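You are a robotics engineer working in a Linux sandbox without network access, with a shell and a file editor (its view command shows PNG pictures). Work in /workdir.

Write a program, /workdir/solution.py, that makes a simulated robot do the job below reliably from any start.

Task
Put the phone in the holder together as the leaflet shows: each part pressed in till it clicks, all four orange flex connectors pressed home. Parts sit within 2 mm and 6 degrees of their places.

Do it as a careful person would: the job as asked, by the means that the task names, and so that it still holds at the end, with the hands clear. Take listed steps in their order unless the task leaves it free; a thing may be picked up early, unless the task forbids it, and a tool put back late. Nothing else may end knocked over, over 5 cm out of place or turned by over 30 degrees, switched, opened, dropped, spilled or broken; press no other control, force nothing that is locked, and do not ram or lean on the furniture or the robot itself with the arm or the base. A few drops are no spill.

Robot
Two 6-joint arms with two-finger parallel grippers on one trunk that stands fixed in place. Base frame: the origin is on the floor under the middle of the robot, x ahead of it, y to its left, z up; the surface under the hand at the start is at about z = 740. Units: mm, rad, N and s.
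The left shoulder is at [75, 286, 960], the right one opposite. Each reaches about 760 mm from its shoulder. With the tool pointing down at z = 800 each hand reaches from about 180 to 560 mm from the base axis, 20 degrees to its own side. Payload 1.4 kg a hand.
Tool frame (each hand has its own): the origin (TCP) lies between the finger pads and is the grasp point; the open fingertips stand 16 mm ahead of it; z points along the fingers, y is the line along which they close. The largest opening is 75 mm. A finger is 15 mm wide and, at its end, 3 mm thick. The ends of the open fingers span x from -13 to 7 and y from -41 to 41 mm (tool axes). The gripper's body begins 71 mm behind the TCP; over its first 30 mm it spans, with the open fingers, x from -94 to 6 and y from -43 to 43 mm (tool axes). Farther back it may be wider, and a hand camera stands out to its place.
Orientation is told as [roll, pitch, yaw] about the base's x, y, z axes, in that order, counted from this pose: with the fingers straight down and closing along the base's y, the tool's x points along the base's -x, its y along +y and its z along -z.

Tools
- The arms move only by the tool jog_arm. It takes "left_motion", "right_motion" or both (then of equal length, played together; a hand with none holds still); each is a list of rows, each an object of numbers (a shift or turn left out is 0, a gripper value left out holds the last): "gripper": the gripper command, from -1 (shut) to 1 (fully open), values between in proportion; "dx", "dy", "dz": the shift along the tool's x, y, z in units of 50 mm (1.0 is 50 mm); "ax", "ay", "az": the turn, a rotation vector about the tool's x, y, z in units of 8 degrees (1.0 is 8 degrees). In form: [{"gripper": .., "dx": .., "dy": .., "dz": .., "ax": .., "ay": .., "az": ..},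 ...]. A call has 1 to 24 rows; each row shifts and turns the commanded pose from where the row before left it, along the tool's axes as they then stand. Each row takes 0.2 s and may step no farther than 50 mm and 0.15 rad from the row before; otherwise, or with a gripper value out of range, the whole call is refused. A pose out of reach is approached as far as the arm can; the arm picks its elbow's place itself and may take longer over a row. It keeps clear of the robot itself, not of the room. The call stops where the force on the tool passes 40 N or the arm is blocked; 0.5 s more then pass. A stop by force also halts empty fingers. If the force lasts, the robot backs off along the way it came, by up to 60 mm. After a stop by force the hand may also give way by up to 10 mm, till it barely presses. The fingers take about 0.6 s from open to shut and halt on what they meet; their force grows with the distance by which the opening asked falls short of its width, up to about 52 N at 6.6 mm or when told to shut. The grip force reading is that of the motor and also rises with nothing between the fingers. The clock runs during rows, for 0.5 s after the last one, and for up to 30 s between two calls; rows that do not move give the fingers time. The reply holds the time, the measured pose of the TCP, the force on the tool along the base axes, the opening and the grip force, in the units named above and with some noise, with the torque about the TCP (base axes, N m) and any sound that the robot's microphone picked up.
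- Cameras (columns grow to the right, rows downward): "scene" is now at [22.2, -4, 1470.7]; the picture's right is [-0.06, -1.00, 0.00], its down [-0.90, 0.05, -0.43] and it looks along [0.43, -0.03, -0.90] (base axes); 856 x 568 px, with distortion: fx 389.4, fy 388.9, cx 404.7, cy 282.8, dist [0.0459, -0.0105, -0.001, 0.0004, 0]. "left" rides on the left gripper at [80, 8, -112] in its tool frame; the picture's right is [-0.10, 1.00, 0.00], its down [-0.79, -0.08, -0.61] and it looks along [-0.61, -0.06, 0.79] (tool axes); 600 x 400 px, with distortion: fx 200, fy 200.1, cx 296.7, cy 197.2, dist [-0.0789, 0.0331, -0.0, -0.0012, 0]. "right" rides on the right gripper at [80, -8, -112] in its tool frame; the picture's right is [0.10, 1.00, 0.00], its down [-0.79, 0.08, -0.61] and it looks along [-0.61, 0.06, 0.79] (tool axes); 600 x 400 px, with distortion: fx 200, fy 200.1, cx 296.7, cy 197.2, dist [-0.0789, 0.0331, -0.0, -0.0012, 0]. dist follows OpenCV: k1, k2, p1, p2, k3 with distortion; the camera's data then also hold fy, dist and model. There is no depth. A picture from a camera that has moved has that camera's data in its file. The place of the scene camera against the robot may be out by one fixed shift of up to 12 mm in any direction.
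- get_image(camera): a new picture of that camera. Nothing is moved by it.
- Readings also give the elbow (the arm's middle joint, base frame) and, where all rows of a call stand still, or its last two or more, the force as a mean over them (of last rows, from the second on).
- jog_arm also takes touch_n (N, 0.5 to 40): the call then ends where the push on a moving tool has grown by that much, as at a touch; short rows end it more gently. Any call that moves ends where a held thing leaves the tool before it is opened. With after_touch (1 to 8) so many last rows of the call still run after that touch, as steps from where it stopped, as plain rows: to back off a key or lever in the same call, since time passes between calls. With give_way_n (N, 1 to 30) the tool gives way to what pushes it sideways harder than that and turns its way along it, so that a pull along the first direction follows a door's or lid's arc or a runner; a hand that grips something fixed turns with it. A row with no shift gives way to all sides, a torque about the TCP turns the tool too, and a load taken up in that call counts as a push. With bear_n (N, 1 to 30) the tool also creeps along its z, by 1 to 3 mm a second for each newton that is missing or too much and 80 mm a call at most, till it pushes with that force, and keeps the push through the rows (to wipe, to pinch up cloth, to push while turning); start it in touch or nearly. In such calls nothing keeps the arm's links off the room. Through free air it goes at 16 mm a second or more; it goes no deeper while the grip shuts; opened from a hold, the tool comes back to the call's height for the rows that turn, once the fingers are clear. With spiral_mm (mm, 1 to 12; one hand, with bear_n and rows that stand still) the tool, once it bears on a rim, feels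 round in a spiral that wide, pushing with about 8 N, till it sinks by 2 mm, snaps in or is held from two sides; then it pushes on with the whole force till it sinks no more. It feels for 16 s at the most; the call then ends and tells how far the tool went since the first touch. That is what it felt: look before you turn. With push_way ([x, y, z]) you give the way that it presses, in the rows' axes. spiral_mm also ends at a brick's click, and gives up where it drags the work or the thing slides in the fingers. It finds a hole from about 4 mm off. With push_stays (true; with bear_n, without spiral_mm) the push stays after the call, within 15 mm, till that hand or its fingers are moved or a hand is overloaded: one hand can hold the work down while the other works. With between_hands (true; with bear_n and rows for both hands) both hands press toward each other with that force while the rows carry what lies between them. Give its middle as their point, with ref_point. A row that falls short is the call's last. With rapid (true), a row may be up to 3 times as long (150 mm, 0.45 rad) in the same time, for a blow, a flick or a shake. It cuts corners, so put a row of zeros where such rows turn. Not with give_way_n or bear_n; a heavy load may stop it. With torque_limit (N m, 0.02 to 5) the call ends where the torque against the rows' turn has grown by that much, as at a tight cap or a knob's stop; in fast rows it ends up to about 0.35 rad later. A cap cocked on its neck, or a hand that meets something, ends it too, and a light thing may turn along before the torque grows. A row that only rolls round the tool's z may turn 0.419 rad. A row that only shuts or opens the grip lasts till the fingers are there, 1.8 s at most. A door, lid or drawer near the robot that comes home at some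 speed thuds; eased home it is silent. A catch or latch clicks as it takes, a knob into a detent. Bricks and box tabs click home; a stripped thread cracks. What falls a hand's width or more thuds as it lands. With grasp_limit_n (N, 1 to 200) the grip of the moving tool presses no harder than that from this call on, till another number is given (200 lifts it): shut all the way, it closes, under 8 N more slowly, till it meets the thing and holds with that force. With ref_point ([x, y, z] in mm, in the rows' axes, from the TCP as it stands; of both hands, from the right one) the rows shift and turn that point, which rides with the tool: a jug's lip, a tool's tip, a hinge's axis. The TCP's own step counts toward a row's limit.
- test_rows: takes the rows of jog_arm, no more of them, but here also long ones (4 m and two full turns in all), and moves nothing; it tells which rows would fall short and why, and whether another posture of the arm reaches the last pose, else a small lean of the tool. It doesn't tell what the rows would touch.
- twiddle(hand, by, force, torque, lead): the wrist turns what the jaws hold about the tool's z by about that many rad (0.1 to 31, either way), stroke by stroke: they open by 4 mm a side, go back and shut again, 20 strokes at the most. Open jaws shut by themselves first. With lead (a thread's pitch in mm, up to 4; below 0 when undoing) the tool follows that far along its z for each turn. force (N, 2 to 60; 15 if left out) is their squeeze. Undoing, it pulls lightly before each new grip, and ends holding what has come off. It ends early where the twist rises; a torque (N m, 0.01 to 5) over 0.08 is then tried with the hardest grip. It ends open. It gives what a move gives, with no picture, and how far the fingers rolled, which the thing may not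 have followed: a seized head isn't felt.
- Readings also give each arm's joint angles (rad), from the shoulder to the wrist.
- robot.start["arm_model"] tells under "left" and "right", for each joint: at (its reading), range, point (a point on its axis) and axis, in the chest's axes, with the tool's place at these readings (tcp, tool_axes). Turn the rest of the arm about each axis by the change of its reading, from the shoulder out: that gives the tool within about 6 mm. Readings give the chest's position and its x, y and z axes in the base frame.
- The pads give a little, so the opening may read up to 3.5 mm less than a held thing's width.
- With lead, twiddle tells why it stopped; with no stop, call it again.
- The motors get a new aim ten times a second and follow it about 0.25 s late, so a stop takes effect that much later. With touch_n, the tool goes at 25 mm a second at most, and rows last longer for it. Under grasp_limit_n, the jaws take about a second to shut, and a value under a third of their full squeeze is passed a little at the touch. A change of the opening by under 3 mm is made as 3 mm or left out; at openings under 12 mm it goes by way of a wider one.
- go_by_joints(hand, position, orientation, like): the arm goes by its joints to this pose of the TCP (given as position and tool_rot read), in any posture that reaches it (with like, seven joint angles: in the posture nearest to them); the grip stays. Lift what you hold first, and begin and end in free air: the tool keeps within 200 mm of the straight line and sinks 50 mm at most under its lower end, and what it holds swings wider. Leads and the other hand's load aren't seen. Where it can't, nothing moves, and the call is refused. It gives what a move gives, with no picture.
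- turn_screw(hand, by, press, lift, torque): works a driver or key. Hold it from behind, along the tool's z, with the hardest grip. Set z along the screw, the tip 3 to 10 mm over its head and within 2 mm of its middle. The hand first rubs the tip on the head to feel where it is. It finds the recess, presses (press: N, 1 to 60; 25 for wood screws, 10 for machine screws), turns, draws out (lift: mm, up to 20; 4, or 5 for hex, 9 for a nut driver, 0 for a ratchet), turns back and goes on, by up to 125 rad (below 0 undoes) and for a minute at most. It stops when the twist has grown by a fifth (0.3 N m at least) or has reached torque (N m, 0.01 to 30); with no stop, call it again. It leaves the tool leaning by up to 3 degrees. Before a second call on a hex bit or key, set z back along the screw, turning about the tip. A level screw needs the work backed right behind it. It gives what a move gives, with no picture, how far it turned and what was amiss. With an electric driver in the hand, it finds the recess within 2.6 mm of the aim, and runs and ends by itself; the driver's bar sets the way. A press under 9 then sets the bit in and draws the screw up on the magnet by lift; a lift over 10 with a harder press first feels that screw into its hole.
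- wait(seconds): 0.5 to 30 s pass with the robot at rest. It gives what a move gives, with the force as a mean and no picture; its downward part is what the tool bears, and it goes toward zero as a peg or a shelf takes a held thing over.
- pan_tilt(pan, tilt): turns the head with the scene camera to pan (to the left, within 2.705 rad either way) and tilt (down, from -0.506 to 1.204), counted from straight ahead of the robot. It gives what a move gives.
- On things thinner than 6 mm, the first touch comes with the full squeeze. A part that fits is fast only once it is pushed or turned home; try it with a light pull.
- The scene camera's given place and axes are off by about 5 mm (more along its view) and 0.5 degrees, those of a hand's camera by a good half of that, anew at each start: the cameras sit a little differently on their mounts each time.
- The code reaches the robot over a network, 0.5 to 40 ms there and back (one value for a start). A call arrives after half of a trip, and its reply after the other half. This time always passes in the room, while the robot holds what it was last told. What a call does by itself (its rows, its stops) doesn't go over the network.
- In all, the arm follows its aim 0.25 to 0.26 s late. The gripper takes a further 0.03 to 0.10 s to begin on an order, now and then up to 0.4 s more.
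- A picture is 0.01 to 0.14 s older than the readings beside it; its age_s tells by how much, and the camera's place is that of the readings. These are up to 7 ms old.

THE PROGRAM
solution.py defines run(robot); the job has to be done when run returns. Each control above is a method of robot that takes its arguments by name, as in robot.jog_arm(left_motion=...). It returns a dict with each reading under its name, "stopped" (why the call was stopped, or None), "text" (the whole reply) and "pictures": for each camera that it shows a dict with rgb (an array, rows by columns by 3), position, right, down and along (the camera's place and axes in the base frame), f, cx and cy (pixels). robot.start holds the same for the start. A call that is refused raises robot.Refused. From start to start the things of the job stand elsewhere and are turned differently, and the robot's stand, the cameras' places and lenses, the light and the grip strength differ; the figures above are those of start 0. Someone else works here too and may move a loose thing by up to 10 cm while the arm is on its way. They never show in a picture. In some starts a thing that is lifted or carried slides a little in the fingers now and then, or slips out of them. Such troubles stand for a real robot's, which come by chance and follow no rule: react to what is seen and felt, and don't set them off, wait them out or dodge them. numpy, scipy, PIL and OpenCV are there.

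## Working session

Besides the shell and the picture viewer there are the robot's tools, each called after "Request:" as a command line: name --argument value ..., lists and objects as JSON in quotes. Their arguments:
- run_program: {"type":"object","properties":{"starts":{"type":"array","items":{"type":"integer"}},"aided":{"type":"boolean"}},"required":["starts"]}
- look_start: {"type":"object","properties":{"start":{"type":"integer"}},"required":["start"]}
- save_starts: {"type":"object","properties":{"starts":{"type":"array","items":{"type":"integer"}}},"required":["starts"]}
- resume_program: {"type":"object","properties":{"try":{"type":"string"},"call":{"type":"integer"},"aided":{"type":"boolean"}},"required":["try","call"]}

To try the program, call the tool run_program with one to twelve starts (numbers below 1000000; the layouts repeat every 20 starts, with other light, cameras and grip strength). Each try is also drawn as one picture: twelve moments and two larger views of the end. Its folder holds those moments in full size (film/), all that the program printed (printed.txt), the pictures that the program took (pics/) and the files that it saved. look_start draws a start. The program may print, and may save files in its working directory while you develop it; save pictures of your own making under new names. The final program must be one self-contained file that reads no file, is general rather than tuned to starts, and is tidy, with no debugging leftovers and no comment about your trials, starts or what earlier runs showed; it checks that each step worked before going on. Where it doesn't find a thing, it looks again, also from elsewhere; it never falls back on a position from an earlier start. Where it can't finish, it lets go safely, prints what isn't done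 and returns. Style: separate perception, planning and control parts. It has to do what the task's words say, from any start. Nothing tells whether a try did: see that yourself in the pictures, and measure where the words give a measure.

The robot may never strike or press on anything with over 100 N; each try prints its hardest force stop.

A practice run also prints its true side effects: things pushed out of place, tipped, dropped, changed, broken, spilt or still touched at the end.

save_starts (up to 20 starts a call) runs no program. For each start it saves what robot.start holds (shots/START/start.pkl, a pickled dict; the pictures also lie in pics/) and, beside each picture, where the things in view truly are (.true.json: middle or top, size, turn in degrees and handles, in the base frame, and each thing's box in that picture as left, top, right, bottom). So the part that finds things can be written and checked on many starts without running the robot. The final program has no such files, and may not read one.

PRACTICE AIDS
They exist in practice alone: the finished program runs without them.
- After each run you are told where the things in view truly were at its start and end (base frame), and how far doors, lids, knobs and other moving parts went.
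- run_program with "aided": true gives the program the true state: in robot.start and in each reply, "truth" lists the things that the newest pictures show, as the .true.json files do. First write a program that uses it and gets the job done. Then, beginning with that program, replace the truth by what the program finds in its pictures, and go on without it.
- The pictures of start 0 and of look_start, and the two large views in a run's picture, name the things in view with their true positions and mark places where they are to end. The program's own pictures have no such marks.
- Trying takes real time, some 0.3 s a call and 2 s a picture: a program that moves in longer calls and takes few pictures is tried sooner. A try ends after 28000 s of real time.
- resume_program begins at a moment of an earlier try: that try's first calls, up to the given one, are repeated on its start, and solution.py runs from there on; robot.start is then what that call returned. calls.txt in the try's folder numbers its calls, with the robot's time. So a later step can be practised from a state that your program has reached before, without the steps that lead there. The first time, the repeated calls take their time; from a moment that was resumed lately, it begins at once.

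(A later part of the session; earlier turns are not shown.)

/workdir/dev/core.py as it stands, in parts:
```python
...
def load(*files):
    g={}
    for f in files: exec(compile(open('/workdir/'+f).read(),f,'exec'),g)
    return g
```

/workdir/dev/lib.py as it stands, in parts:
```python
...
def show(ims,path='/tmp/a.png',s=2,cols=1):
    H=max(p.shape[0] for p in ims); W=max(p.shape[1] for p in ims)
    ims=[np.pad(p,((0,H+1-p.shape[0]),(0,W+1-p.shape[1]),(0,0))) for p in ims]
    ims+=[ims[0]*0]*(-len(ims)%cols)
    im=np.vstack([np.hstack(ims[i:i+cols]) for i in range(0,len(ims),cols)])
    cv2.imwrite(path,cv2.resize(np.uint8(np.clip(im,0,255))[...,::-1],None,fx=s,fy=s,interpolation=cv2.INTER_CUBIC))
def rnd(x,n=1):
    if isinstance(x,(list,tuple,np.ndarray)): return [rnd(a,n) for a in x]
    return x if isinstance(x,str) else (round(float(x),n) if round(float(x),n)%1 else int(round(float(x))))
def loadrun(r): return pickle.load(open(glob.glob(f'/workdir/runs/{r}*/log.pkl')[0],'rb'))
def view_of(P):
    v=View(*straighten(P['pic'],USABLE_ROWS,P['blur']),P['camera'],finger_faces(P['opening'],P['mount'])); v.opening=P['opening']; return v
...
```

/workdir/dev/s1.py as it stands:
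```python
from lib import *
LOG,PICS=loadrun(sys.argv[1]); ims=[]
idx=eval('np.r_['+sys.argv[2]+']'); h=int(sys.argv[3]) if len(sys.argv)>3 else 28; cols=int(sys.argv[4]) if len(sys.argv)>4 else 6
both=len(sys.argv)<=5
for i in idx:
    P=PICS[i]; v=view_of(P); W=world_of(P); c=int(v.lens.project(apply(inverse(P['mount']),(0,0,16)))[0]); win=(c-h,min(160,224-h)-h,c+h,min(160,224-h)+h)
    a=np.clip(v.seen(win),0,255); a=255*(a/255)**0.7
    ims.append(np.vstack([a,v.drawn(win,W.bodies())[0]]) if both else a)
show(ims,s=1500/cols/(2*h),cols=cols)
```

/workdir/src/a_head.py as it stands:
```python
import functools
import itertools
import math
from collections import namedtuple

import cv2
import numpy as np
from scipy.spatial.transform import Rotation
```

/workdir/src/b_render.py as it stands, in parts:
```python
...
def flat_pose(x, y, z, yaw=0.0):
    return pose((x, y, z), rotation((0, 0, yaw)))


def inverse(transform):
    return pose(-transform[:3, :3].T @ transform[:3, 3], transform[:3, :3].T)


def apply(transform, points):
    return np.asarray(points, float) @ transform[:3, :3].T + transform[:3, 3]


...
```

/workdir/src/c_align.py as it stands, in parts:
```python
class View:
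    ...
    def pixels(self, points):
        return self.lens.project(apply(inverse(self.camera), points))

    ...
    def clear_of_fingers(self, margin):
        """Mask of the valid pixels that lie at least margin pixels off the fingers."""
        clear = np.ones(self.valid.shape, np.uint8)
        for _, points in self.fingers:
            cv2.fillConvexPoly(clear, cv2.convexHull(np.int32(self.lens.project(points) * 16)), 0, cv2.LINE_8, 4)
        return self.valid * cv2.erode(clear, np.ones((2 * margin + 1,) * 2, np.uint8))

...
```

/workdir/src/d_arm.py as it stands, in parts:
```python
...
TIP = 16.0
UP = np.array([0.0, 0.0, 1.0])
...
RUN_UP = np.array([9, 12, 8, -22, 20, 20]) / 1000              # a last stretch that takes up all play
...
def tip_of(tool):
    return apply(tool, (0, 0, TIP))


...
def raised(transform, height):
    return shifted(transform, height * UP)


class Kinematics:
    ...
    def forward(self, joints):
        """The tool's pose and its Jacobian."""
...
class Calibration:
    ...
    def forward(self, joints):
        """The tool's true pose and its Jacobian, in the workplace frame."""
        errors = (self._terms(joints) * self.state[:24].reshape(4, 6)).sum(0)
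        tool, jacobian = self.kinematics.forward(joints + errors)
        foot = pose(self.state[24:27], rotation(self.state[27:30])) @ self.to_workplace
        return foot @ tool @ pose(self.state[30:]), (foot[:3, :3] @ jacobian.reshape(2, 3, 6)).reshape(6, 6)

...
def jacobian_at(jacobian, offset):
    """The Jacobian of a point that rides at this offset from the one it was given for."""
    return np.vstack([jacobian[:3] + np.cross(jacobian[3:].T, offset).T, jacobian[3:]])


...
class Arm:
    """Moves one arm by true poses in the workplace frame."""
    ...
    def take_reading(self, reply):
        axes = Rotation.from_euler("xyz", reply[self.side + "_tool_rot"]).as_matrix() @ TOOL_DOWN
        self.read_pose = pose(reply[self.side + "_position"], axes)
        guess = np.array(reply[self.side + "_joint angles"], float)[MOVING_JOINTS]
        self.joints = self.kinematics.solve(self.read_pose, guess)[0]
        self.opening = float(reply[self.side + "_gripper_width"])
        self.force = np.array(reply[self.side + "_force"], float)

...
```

View /tmp/a.png

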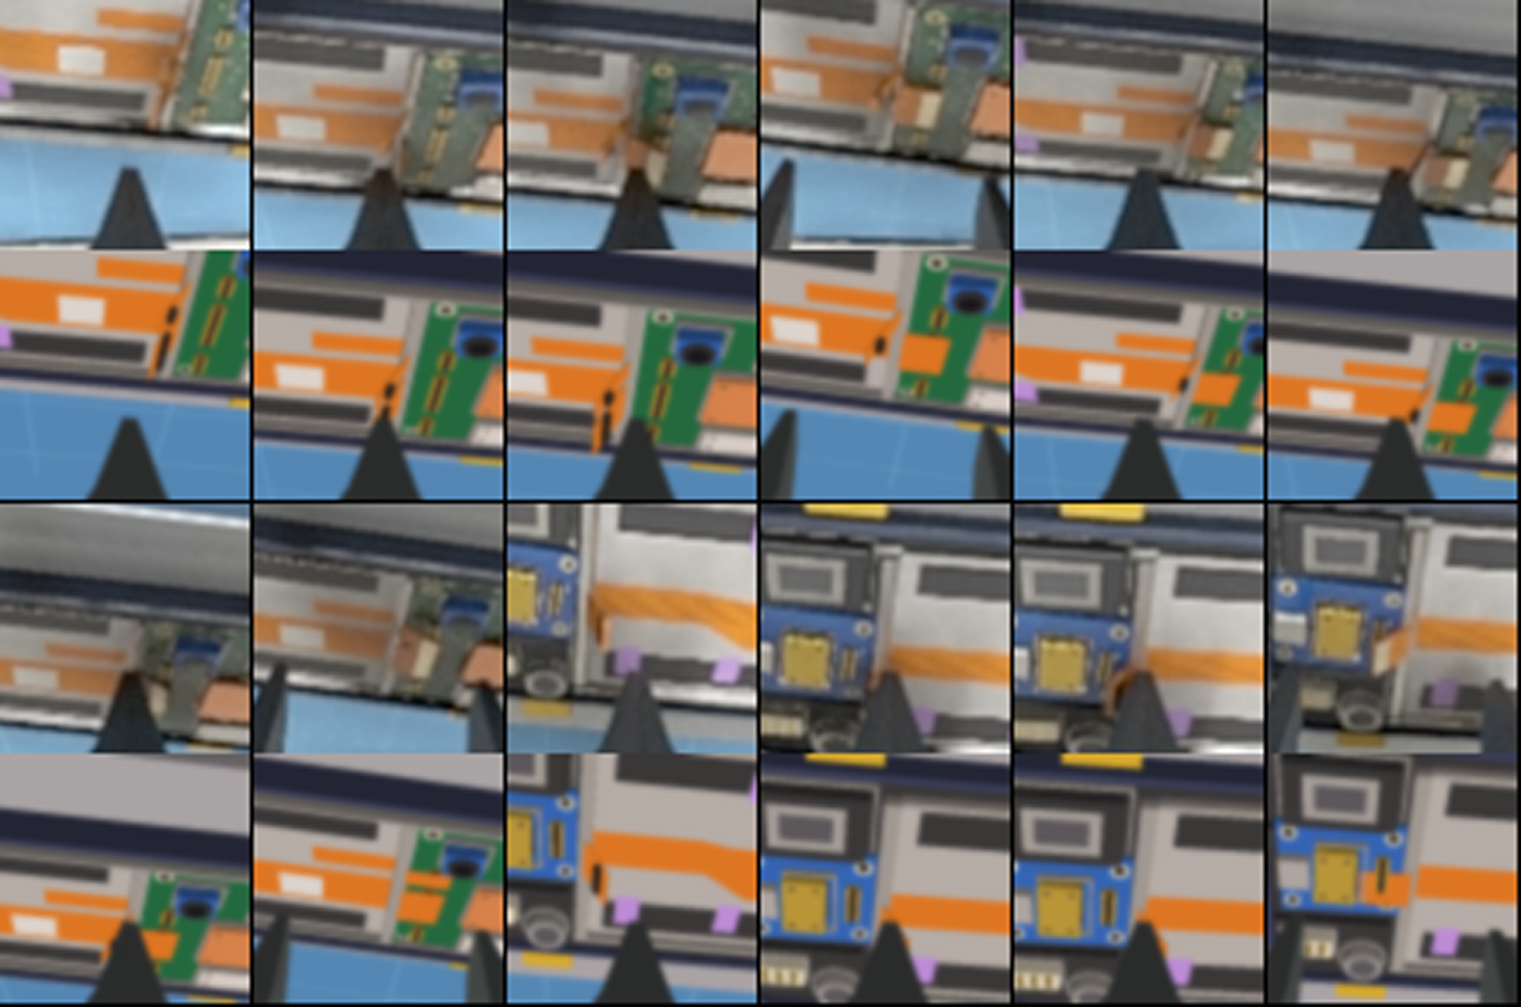

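```bash
cd /workdir/dev; python s1.py 013_start5 "74:82,42:45,47" 50 6
```

```text
(no output)
```

View /tmp/a.png

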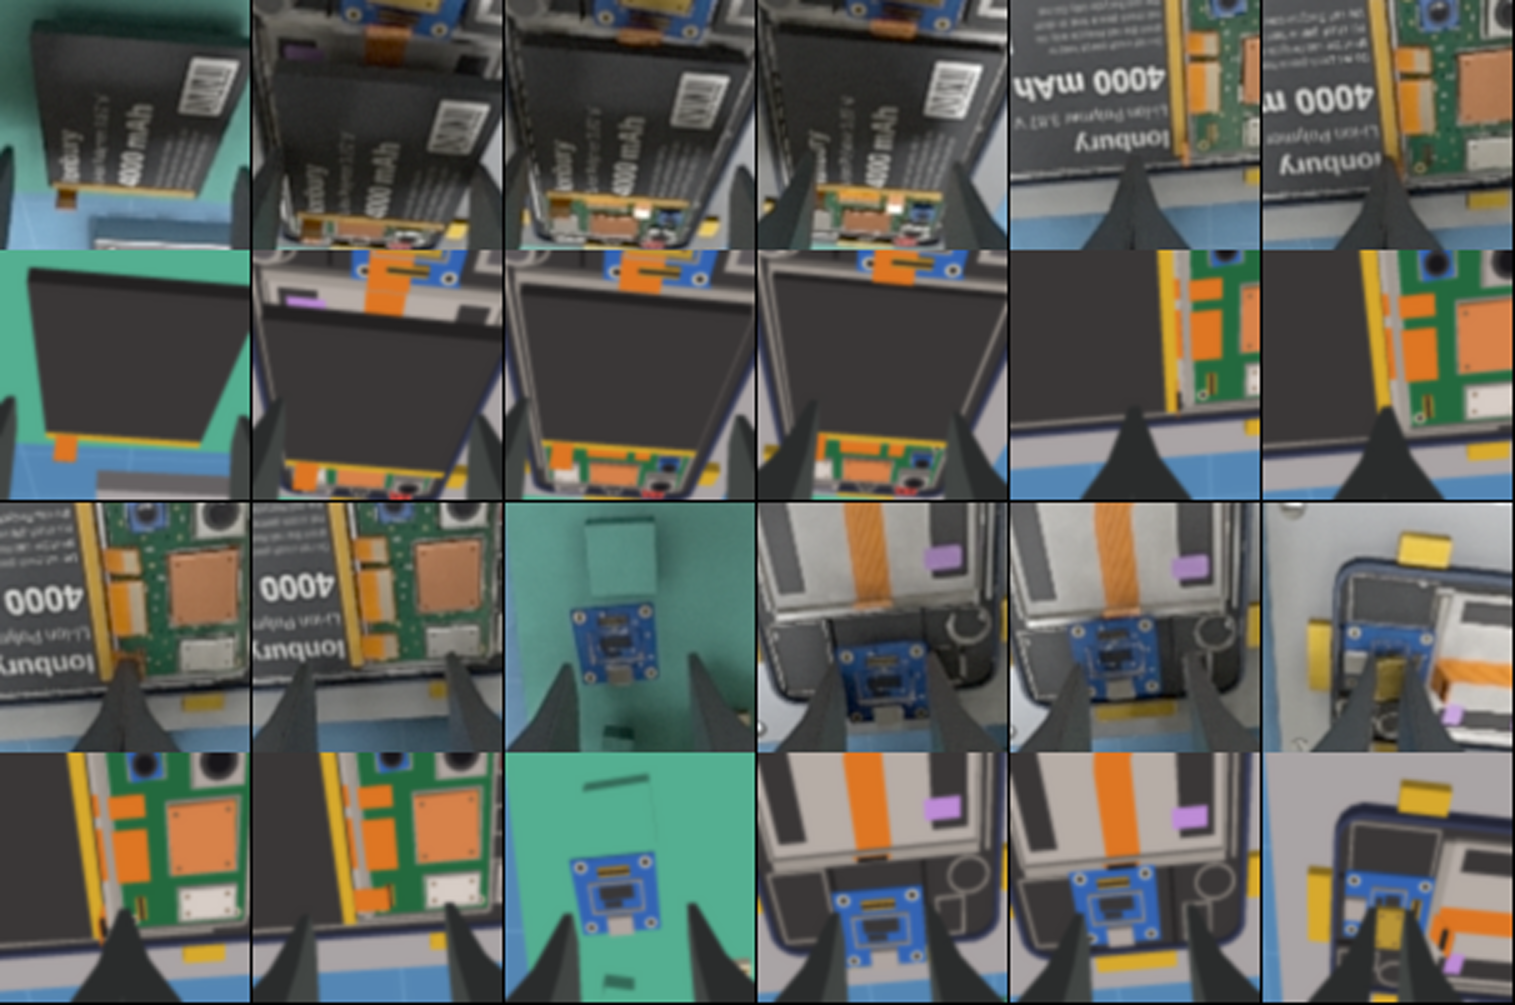

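```bash
cd /workdir/dev; cat > an14.py <<'E'
from lib import *
LOG,PICS=loadrun('013_start5')
last={}
for i,(n,kw,o) in enumerate(LOG):
    for t in o.get('truth') or []:
        if 'connector' in t['name'] and last.get(t['name'])!=t['now']: print(i+1,{k:v for k,v in t.items() if k!='box'}); last[t['name']]=t['now']
S=pickle.load(open('/workdir/shots/5/start.pkl','rb'))
class R: start=S
a=Arm(R,'left')
for i in list(range(221,233)):
    n,kw,o=LOG[i]
    if n!='jog_arm': continue
    a.take_reading(o); g,J=a.kinematics.forward(a.joints); J=jacobian_at(J,TIP*g[:3,2])[:3]
    ru=RUN_UP+np.linalg.pinv(J)@(-7.5*UP-J@RUN_UP)
    print(i+1,len(kw['left_motion']),rnd(tip_of(g)),rnd(a.joints,3),o['left_force'],rnd(ru*1000))
for i in range(238,243): print(i+1,LOG[i][0],{k:(v if not isinstance(v,list) else len(v)) for k,v in LOG[i][1].items()},LOG[i][2].get('right_gripper_width'),LOG[i][2].get('right_force'),LOG[i][2].get('stopped'))
E
python an14.py
```

```text
1 {'name': 'display connector', 'centre': [430.0, 128.0, 765.0], 'handles': [[430.0, 126.0, 767.0]], 'moves': 'turns', 'axis': [1.0, 0.0, 0.0], 'pivot': [430.0, 131.0, 760.0], 'now': 120.0, 'shut_open': [0.0, 125.0]}
55 {'name': 'fingerprint connector', 'centre': [416.0, 128.0, 765.0], 'handles': [[416.0, 126.0, 767.0]], 'moves': 'turns', 'axis': [1.0, 0.0, 0.0], 'pivot': [416.0, 131.0, 760.0], 'now': 120.0, 'shut_open': [0.0, 125.0]}
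221 {'name': 'pouch battery connector', 'centre': [491.0, -51.0, 760.0], 'handles': [[491.0, -52.0, 763.0]], 'moves': 'turns', 'axis': [1.0, -0.03, 0.0], 'pivot': [491.0, -51.0, 753.0], 'now': 95.0, 'shut_open': [0.0, 125.0]}
228 {'name': 'port connector', 'centre': [426.0, 55.0, 766.0], 'handles': [[426.0, 56.0, 767.0]], 'moves': 'turns', 'axis': [-1.0, 0.0, 0.0], 'pivot': [426.0, 52.0, 760.0], 'now': 120.0, 'shut_open': [0.0, 125.0]}
230 {'name': 'port connector', 'centre': [426.0, 55.0, 766.0], 'handles': [[426.0, 57.0, 767.0]], 'moves': 'turns', 'axis': [-1.0, 0.0, 0.0], 'pivot': [426.0, 52.0, 760.0], 'now': 120.1, 'shut_open': [0.0, 125.0]}
405 {'name': 'port connector', 'centre': [426.0, 46.0, 764.0], 'handles': [[426.0, 44.0, 766.0]], 'moves': 'turns', 'axis': [-1.0, 0.0, 0.0], 'pivot': [426.0, 51.0, 760.0], 'now': 37.1, 'shut_open': [0.0, 125.0]}
431 {'name': 'display connector', 'centre': [431.0, 138.0, 760.0], 'handles': [[431.0, 140.0, 760.0]], 'moves': 'turns', 'axis': [1.0, 0.0, 0.0], 'pivot': [431.0, 131.0, 760.0], 'now': -0.0, 'shut_open': [0.0, 125.0]}
222 6 [309.2, -91, 744.2] [1.021, 1.147, 0.933, 1.061, 1.514, -0.428] [-1.6, 3.8, 1.2] [6.6, 11.7, 8.3, -21.4, 21, 19.8]
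223 8 [310, -96.3, 744.1] [1.027, 1.141, 0.944, 1.034, 1.519, -0.421] [-3.8, 9.6, 2.5] [6.5, 11.7, 8.3, -21.5, 21, 19.8]
224 8 [309.3, -91.8, 743.7] [1.023, 1.15, 0.93, 1.061, 1.517, -0.428] [-4.7, 9.9, 3.2] [6.6, 11.7, 8.3, -21.4, 21, 19.8]
225 1 [310.6, -93.7, 743.9] [1.023, 1.145, 0.937, 1.046, 1.519, -0.426] [-3.2, 3.7, 2.1] [6.5, 11.7, 8.3, -21.5, 21, 19.8]
226 1 [310.6, -93.7, 743.9] [1.023, 1.145, 0.937, 1.046, 1.519, -0.426] [-1.8, 4.0, 2.0] [6.5, 11.7, 8.3, -21.5, 21, 19.8]
227 18 [424.7, 30.3, 765.2] [0.691, 0.968, 1.191, 0.96, 1.517, -0.899] [-0.6, 1.8, 1.7] [7.2, 13.4, 8, -22.8, 20.7, 19.8]
229 6 [422.4, 33.9, 757.3] [0.688, 0.982, 1.199, 0.954, 1.517, -0.893] [-5.0, 5.1, 4.5] [7.2, 13.5, 7.8, -23.1, 20.6, 19.7]
230 8 [423.5, 36.1, 757.5] [0.684, 0.98, 1.203, 0.953, 1.518, -0.904] [-6.1, 6.3, 2.8] [7.3, 13.6, 7.8, -23.2, 20.6, 19.7]
231 8 [422.4, 36.1, 756.7] [0.689, 0.987, 1.195, 0.961, 1.528, -0.895] [5.9, -5.1, 5.5] [7.2, 13.6, 7.8, -23.2, 20.6, 19.7]
232 8 [419.5, 37.2, 756.8] [0.688, 0.981, 1.206, 0.963, 1.52, -0.896] [1.7, -1.0, 5.3] [7.3, 13.6, 7.8, -23.2, 20.6, 19.7]
233 1 [420.2, 37.5, 755.8] [0.689, 0.98, 1.212, 0.953, 1.526, -0.892] [3.3, -3.6, 3.7] [7.3, 13.7, 7.7, -23.3, 20.6, 19.7]
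239 jog_arm {'right_motion': 1} 17.0 [-0.7, -0.4, 0.8] None
240 jog_arm {'right_motion': 6} 17.0 [0.4, -0.9, 1.9] None
241 jog_arm {'right_motion': 8} 17.0 [0.0, -1.0, 3.2] None
242 jog_arm {'right_motion': 1, 'grasp_limit_n': 15.0} 0.0 [-0.6, -0.2, 1.8] stopped in row 1 (right hand): the held thing left the tool; the commanded pose is now the measured one
243 jog_arm {'right_motion': 6} 26.0 [-0.8, -1.0, 3.7] None
```

```bash
cd /workdir/dev; cat >> lib.py <<'E'
def ortho(views,P,half,px,power=8):
    xs=np.arange(half[0],-half[0],-px); ys=np.arange(half[1],-half[1],-px); X,Y=np.meshgrid(xs,ys,indexing='ij')
    pts=apply(P,np.dstack([X,Y,0*X])); acc=0;Wt=1e-30
    for v in views:
        d=v.camera[:3,3]-P[:3,3]; dist=np.linalg.norm(d)
        if (inverse(v.camera)@P)[2,3]<20: continue
        uv=np.float32(v.pixels(pts)); ok=cv2.remap(v.clear_of_fingers(1),uv[...,0],uv[...,1],cv2.INTER_LINEAR)>0.99
        w=ok*(100/dist*(d[2]/dist)**1.5)**power; acc=acc+w[...,None]*cv2.remap(v.image,uv[...,0],uv[...,1],cv2.INTER_CUBIC); Wt=Wt+w
    return acc/Wt[...,None]
def tick(im,half,px,step=5,gamma=1):
    im=np.uint8(255*(np.clip(im,0,255)/255)**gamma).copy(); h,w=im.shape[:2]
    for k in range(-int(half[0]),int(half[0])+1):
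        v=int(round((half[0]-k)/px)); cv2.line(im,(0,v),(10 if k%step==0 else 4,v),(255,0,0) if k==0 else (255,255,0) if k%10==0 else (0,0,0))
    for k in range(-int(half[1]),int(half[1])+1):
        u=int(round((half[1]-k)/px)); cv2.line(im,(u,0),(u,10 if k%step==0 else 4),(255,0,0) if k==0 else (255,255,0) if k%10==0 else (0,0,0))
    return im
E
cat > o1.py <<'E'
from lib import *
LOG,PICS=loadrun('013_start5'); O=(426,100)
def tp(i,n,dz):
    t=PICS[i]['truth'][n]; return flat_pose(t['centre'][0]-O[0],t['centre'][1]-O[1],t['foot_top_z'][1]-740+dz,math.radians(t['yaw']+90))
V=lambda *i:[view_of(PICS[k]) for k in i]
px=0.125; h=(42,31)
ims=[tick(ortho(V(86,22,34),tp(86,'camera cover',0),h,px),h,px,gamma=0.7),tick(ortho(V(89),tp(89,'camera cover',0),h,px),h,px,gamma=0.7),tick(ortho(V(82,74,58),tp(82,'speaker cover',0),h,px),h,px,gamma=0.7)]
show(ims,s=1,cols=3)
h=(36,52); px=0.14
show([tick(ortho(V(74),PICS[75]['parts']['pouch battery']*0+raised(PICS[74]['parts']['pouch battery'],5),h,px),h,px,gamma=0.7),tick(ortho(V(78,81),flat_pose(0,-8.5,21.8),h,px),h,px,gamma=0.7)],'/tmp/b.png',s=1,cols=2)
E
python o1.py
```

```text
(no output)
```

View /tmp/a.png

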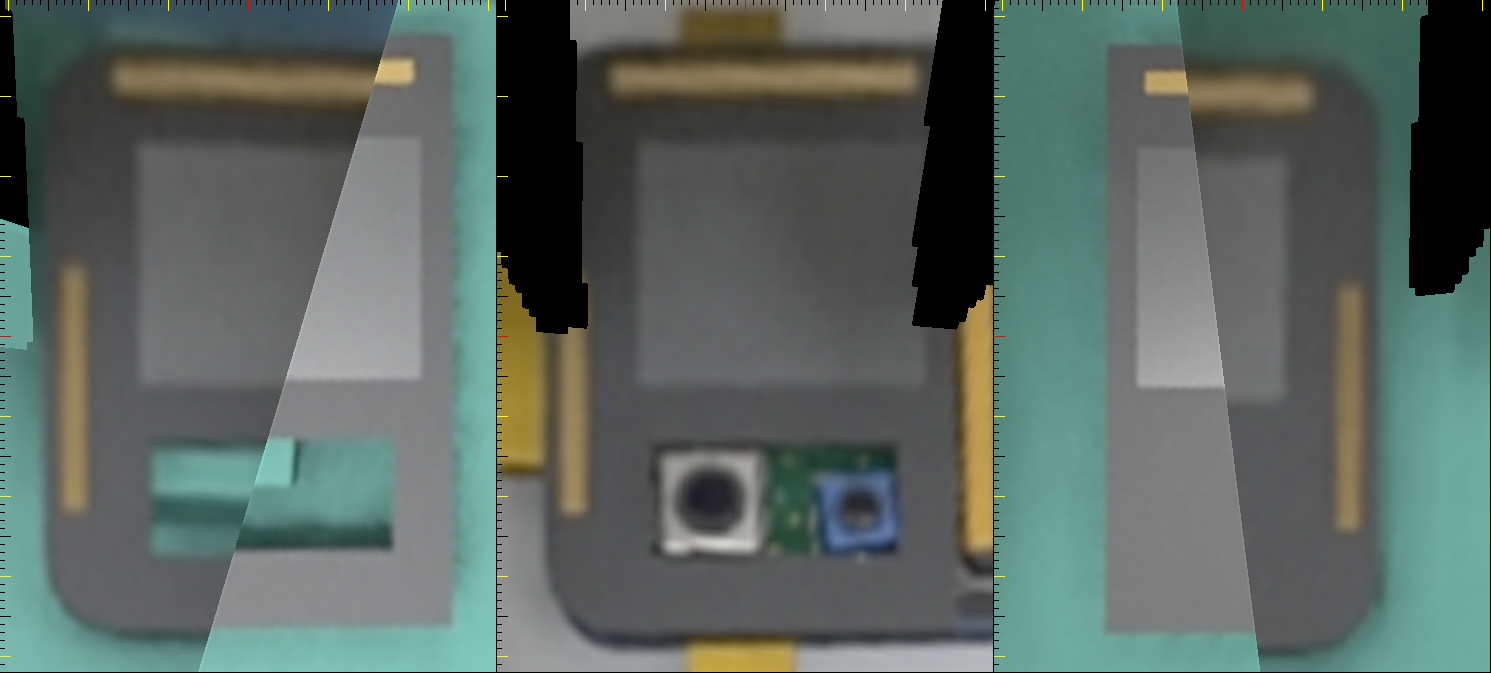

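View /tmp/b.png

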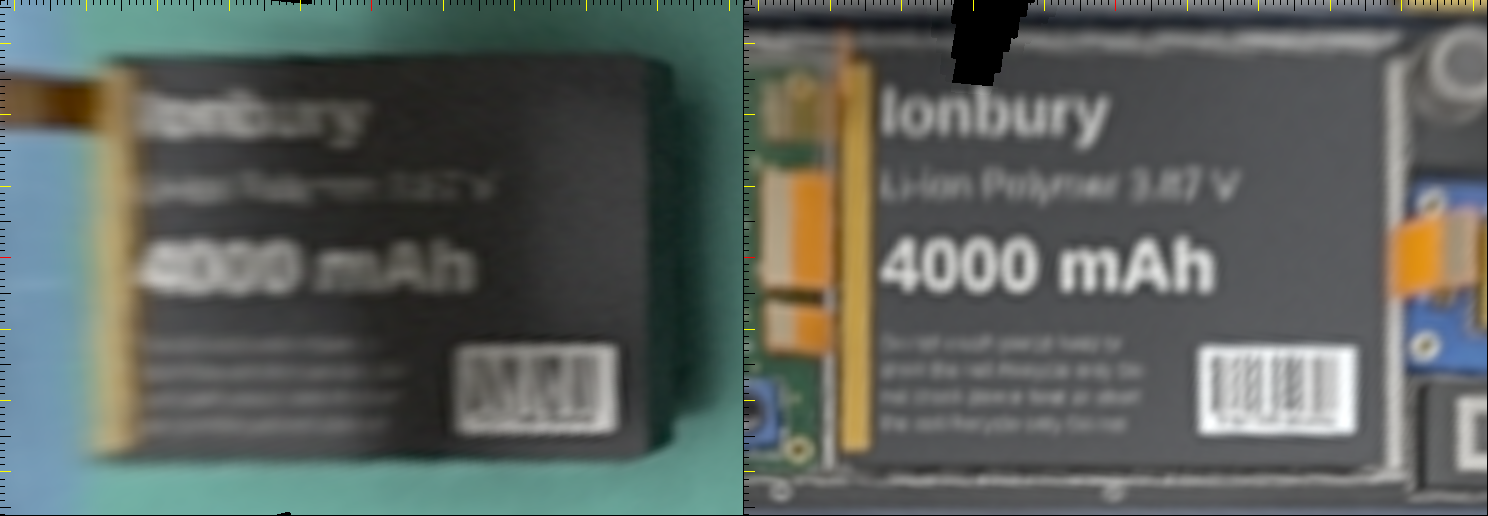

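```bash
cd /workdir && ls -la . src dev runs && wc -l src/* && cat mk.sh
```

```text
.:
total 112
drwxr-xr-x  9 agent agent  4096 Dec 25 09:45 .
drwxr-xr-x 22 root  root   4096 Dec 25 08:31 ..
drwxr-xr-x  2 agent agent  4096 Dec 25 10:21 __pycache__
drwxr-xr-x  2 agent agent  4096 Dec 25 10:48 dev
-rwxr-xr-x  1 agent agent   175 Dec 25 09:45 mk.sh
drwxr-xr-x  2 agent agent  4096 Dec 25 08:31 pics
drwxr-xr-x 20 agent agent  4096 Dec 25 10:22 runs
drwxr-xr-x 22 agent agent  4096 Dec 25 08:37 shots
-rw-r--r--  1 agent agent 68401 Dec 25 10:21 solution.py
drwxr-xr-x  2 agent agent  4096 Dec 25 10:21 src
drwxr-xr-x  3 agent agent  4096 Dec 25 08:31 start0

dev:
total 147872
drwxr-xr-x 2 agent agent     4096 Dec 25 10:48 .
drwxr-xr-x 9 agent agent     4096 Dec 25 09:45 ..
-rw-r--r-- 1 agent agent      656 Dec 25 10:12 an12.py
-rw-r--r-- 1 agent agent      921 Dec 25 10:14 an13.py
-rw-r--r-- 1 agent agent      893 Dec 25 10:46 an14.py
-rw-r--r-- 1 agent agent      758 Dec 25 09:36 an7.py
-rw-r--r-- 1 agent agent     1575 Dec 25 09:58 an9.py
-rw-r--r-- 1 agent agent     1462 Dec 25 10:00 an9b.py
-rw-r--r-- 1 agent agent     1251 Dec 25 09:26 arm1.py
-rw-r--r-- 1 agent agent     2029 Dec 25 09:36 arm2.py
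-rw-r--r-- 1 agent agent     2080 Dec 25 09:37 arm3.py
-rw-r--r-- 1 agent agent   456333 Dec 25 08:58 ba.pkl
-rw-r--r-- 1 agent agent     2619 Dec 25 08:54 ba.py
-rw-r--r-- 1 agent agent     2619 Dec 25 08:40 base.py
-rw-r--r-- 1 agent agent    11962 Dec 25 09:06 cams0.pkl
-rw-r--r-- 1 agent agent    43772 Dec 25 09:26 cams2.pkl
-rw-r--r-- 1 agent agent    43806 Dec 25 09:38 cams3.pkl
-rw-r--r-- 1 agent agent     1781 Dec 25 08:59 comp.py
-rw-r--r-- 1 agent agent      146 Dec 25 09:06 core.py
-rw-r--r-- 1 agent agent      944 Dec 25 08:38 e1.py
-rw-r--r-- 1 agent agent     1114 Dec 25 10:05 e10.py
-rw-r--r-- 1 agent agent      604 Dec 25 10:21 e11.py
-rw-r--r-- 1 agent agent      935 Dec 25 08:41 e2.py
-rw-r--r-- 1 agent agent     1292 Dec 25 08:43 e3.py
-rw-r--r-- 1 agent agent     2655 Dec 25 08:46 e4.py
-rw-r--r-- 1 agent agent     2084 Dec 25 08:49 e5.py
-rw-r--r-- 1 agent agent     1950 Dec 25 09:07 e6.py
-rw-r--r-- 1 agent agent     1383 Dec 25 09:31 e7.py
-rw-r--r-- 1 agent agent     2773 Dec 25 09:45 e8.py
-rw-r--r-- 1 agent agent      754 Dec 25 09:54 e9.py
-rw-r--r-- 1 agent agent      567 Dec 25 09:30 fing.pkl
-rw-r--r-- 1 agent agent     3114 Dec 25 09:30 fing1.py
-rw-r--r-- 1 agent agent      836 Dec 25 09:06 fit1.py
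-rw-r--r-- 1 agent agent      522 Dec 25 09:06 fit2.py
-rw-r--r-- 1 agent agent     1196 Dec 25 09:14 fit3.py
-rw-r--r-- 1 agent agent     1844 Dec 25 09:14 fit4.py
-rw-r--r-- 1 agent agent     2689 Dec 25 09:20 fit5.py
-rw-r--r-- 1 agent agent      898 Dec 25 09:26 fit6.py
-rw-r--r-- 1 agent agent     2503 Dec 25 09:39 fit7.py
-rw-r--r-- 1 agent agent     6032 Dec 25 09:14 fitlib.py
-rw-r--r-- 1 agent agent     1331 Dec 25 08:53 geo.py
-rw-r--r-- 1 agent agent      716 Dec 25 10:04 j1.py
-rw-r--r-- 1 agent agent    47158 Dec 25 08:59 lev.pkl
-rw-r--r-- 1 agent agent      891 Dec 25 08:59 lev.py
-rw-r--r-- 1 agent agent      643 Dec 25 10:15 lf.py
-rw-r--r-- 1 agent agent     2516 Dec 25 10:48 lib.py
-rw-r--r-- 1 agent agent    19596 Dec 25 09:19 m1.pkl
-rw-r--r-- 1 agent agent    24207 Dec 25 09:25 m2.pkl
-rw-r--r-- 1 agent agent     2400 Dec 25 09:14 model0.py
-rw-r--r-- 1 agent agent     2864 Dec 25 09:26 model1.py
-rw-r--r-- 1 agent agent     3144 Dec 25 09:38 model2.py
-rw-r--r-- 1 agent agent      743 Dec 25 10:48 o1.py
-rw-r--r-- 1 agent agent     2736 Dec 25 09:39 parts0.py
-rw-r--r-- 1 agent agent  3745586 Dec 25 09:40 parts_fit.pkl
-rw-r--r-- 1 agent agent     2280 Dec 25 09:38 pc1.py
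-rw-r--r-- 1 agent agent      812 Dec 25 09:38 pc2.py
-rw-r--r-- 1 agent agent     1852 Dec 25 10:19 pl1.py
-rw-r--r-- 1 agent agent      763 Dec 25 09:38 resc.py
-rw-r--r-- 1 agent agent      542 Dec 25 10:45 s1.py
-rw-r--r-- 1 agent agent 65437038 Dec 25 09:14 set6.pkl
-rw-r--r-- 1 agent agent 81343483 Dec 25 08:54 sfm.pkl
-rw-r--r-- 1 agent agent     2082 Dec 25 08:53 sfm.py
-rw-r--r-- 1 agent agent     1166 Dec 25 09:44 t1.py
-rw-r--r-- 1 agent agent      421 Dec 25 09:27 v1.py
-rw-r--r-- 1 agent agent      714 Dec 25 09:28 v2.py
-rw-r--r-- 1 agent agent     2563 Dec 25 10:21 xbase.py

runs:
total 80
drwxr-xr-x 20 agent agent 4096 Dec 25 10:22 .
drwxr-xr-x  9 agent agent 4096 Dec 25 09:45 ..
drwxr-xr-x  3 agent agent 4096 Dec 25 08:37 002_start1
drwxr-xr-x  4 agent agent 4096 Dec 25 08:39 003_start4
drwxr-xr-x  4 agent agent 4096 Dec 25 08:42 004_start6
drwxr-xr-x  4 agent agent 4096 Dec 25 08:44 005_start6
drwxr-xr-x  4 agent agent 4096 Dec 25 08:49 006_start6
drwxr-xr-x  4 agent agent 4096 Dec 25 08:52 007_start6
drwxr-xr-x  4 agent agent 4096 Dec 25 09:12 008_start6
drwxr-xr-x  4 agent agent 4096 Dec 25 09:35 009_start0
drwxr-xr-x  4 agent agent 4096 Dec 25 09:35 009_start3
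drwxr-xr-x  4 agent agent 4096 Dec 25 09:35 009_start6
drwxr-xr-x  4 agent agent 4096 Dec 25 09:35 009_start9
drwxr-xr-x  4 agent agent 4096 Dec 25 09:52 010_start6
drwxr-xr-x  4 agent agent 4096 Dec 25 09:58 011_start0
drwxr-xr-x  4 agent agent 4096 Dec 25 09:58 011_start6
drwxr-xr-x  4 agent agent 4096 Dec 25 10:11 012_start23
drwxr-xr-x  4 agent agent 4096 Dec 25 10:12 012_start6
drwxr-xr-x  4 agent agent 4096 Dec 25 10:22 013_start0
drwxr-xr-x  4 agent agent 4096 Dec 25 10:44 013_start5

src:
total 88
drwxr-xr-x 2 agent agent  4096 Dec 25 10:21 .
drwxr-xr-x 9 agent agent  4096 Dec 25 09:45 ..
-rw-r--r-- 1 agent agent   158 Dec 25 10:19 a_head.py
-rw-r--r-- 1 agent agent  6916 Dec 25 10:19 a_model.py
-rw-r--r-- 1 agent agent  2951 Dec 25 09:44 a_place.py
-rw-r--r-- 1 agent agent 11300 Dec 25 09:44 b_render.py
-rw-r--r-- 1 agent agent  6688 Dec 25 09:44 c_align.py
-rw-r--r-- 1 agent agent 12193 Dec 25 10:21 d_arm.py
-rw-r--r-- 1 agent agent  6309 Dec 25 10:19 e_world.py
-rw-r--r-- 1 agent agent  9860 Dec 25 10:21 g_plan.py
-rw-r--r-- 1 agent agent  8837 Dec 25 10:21 h_job.py
    9 src/a_head.py
  120 src/a_model.py
   28 src/a_place.py
  261 src/b_render.py
  127 src/c_align.py
  251 src/d_arm.py
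  138 src/e_world.py
  199 src/g_plan.py
  208 src/h_job.py
 1341 total
#!/bin/bash
cd /workdir; for f in src/a_head.py src/a_model.py src/a_place.py src/[b-z]_*.py "$@"; do cat $f; echo; echo; done > solution.py; python -m py_compile solution.py
```

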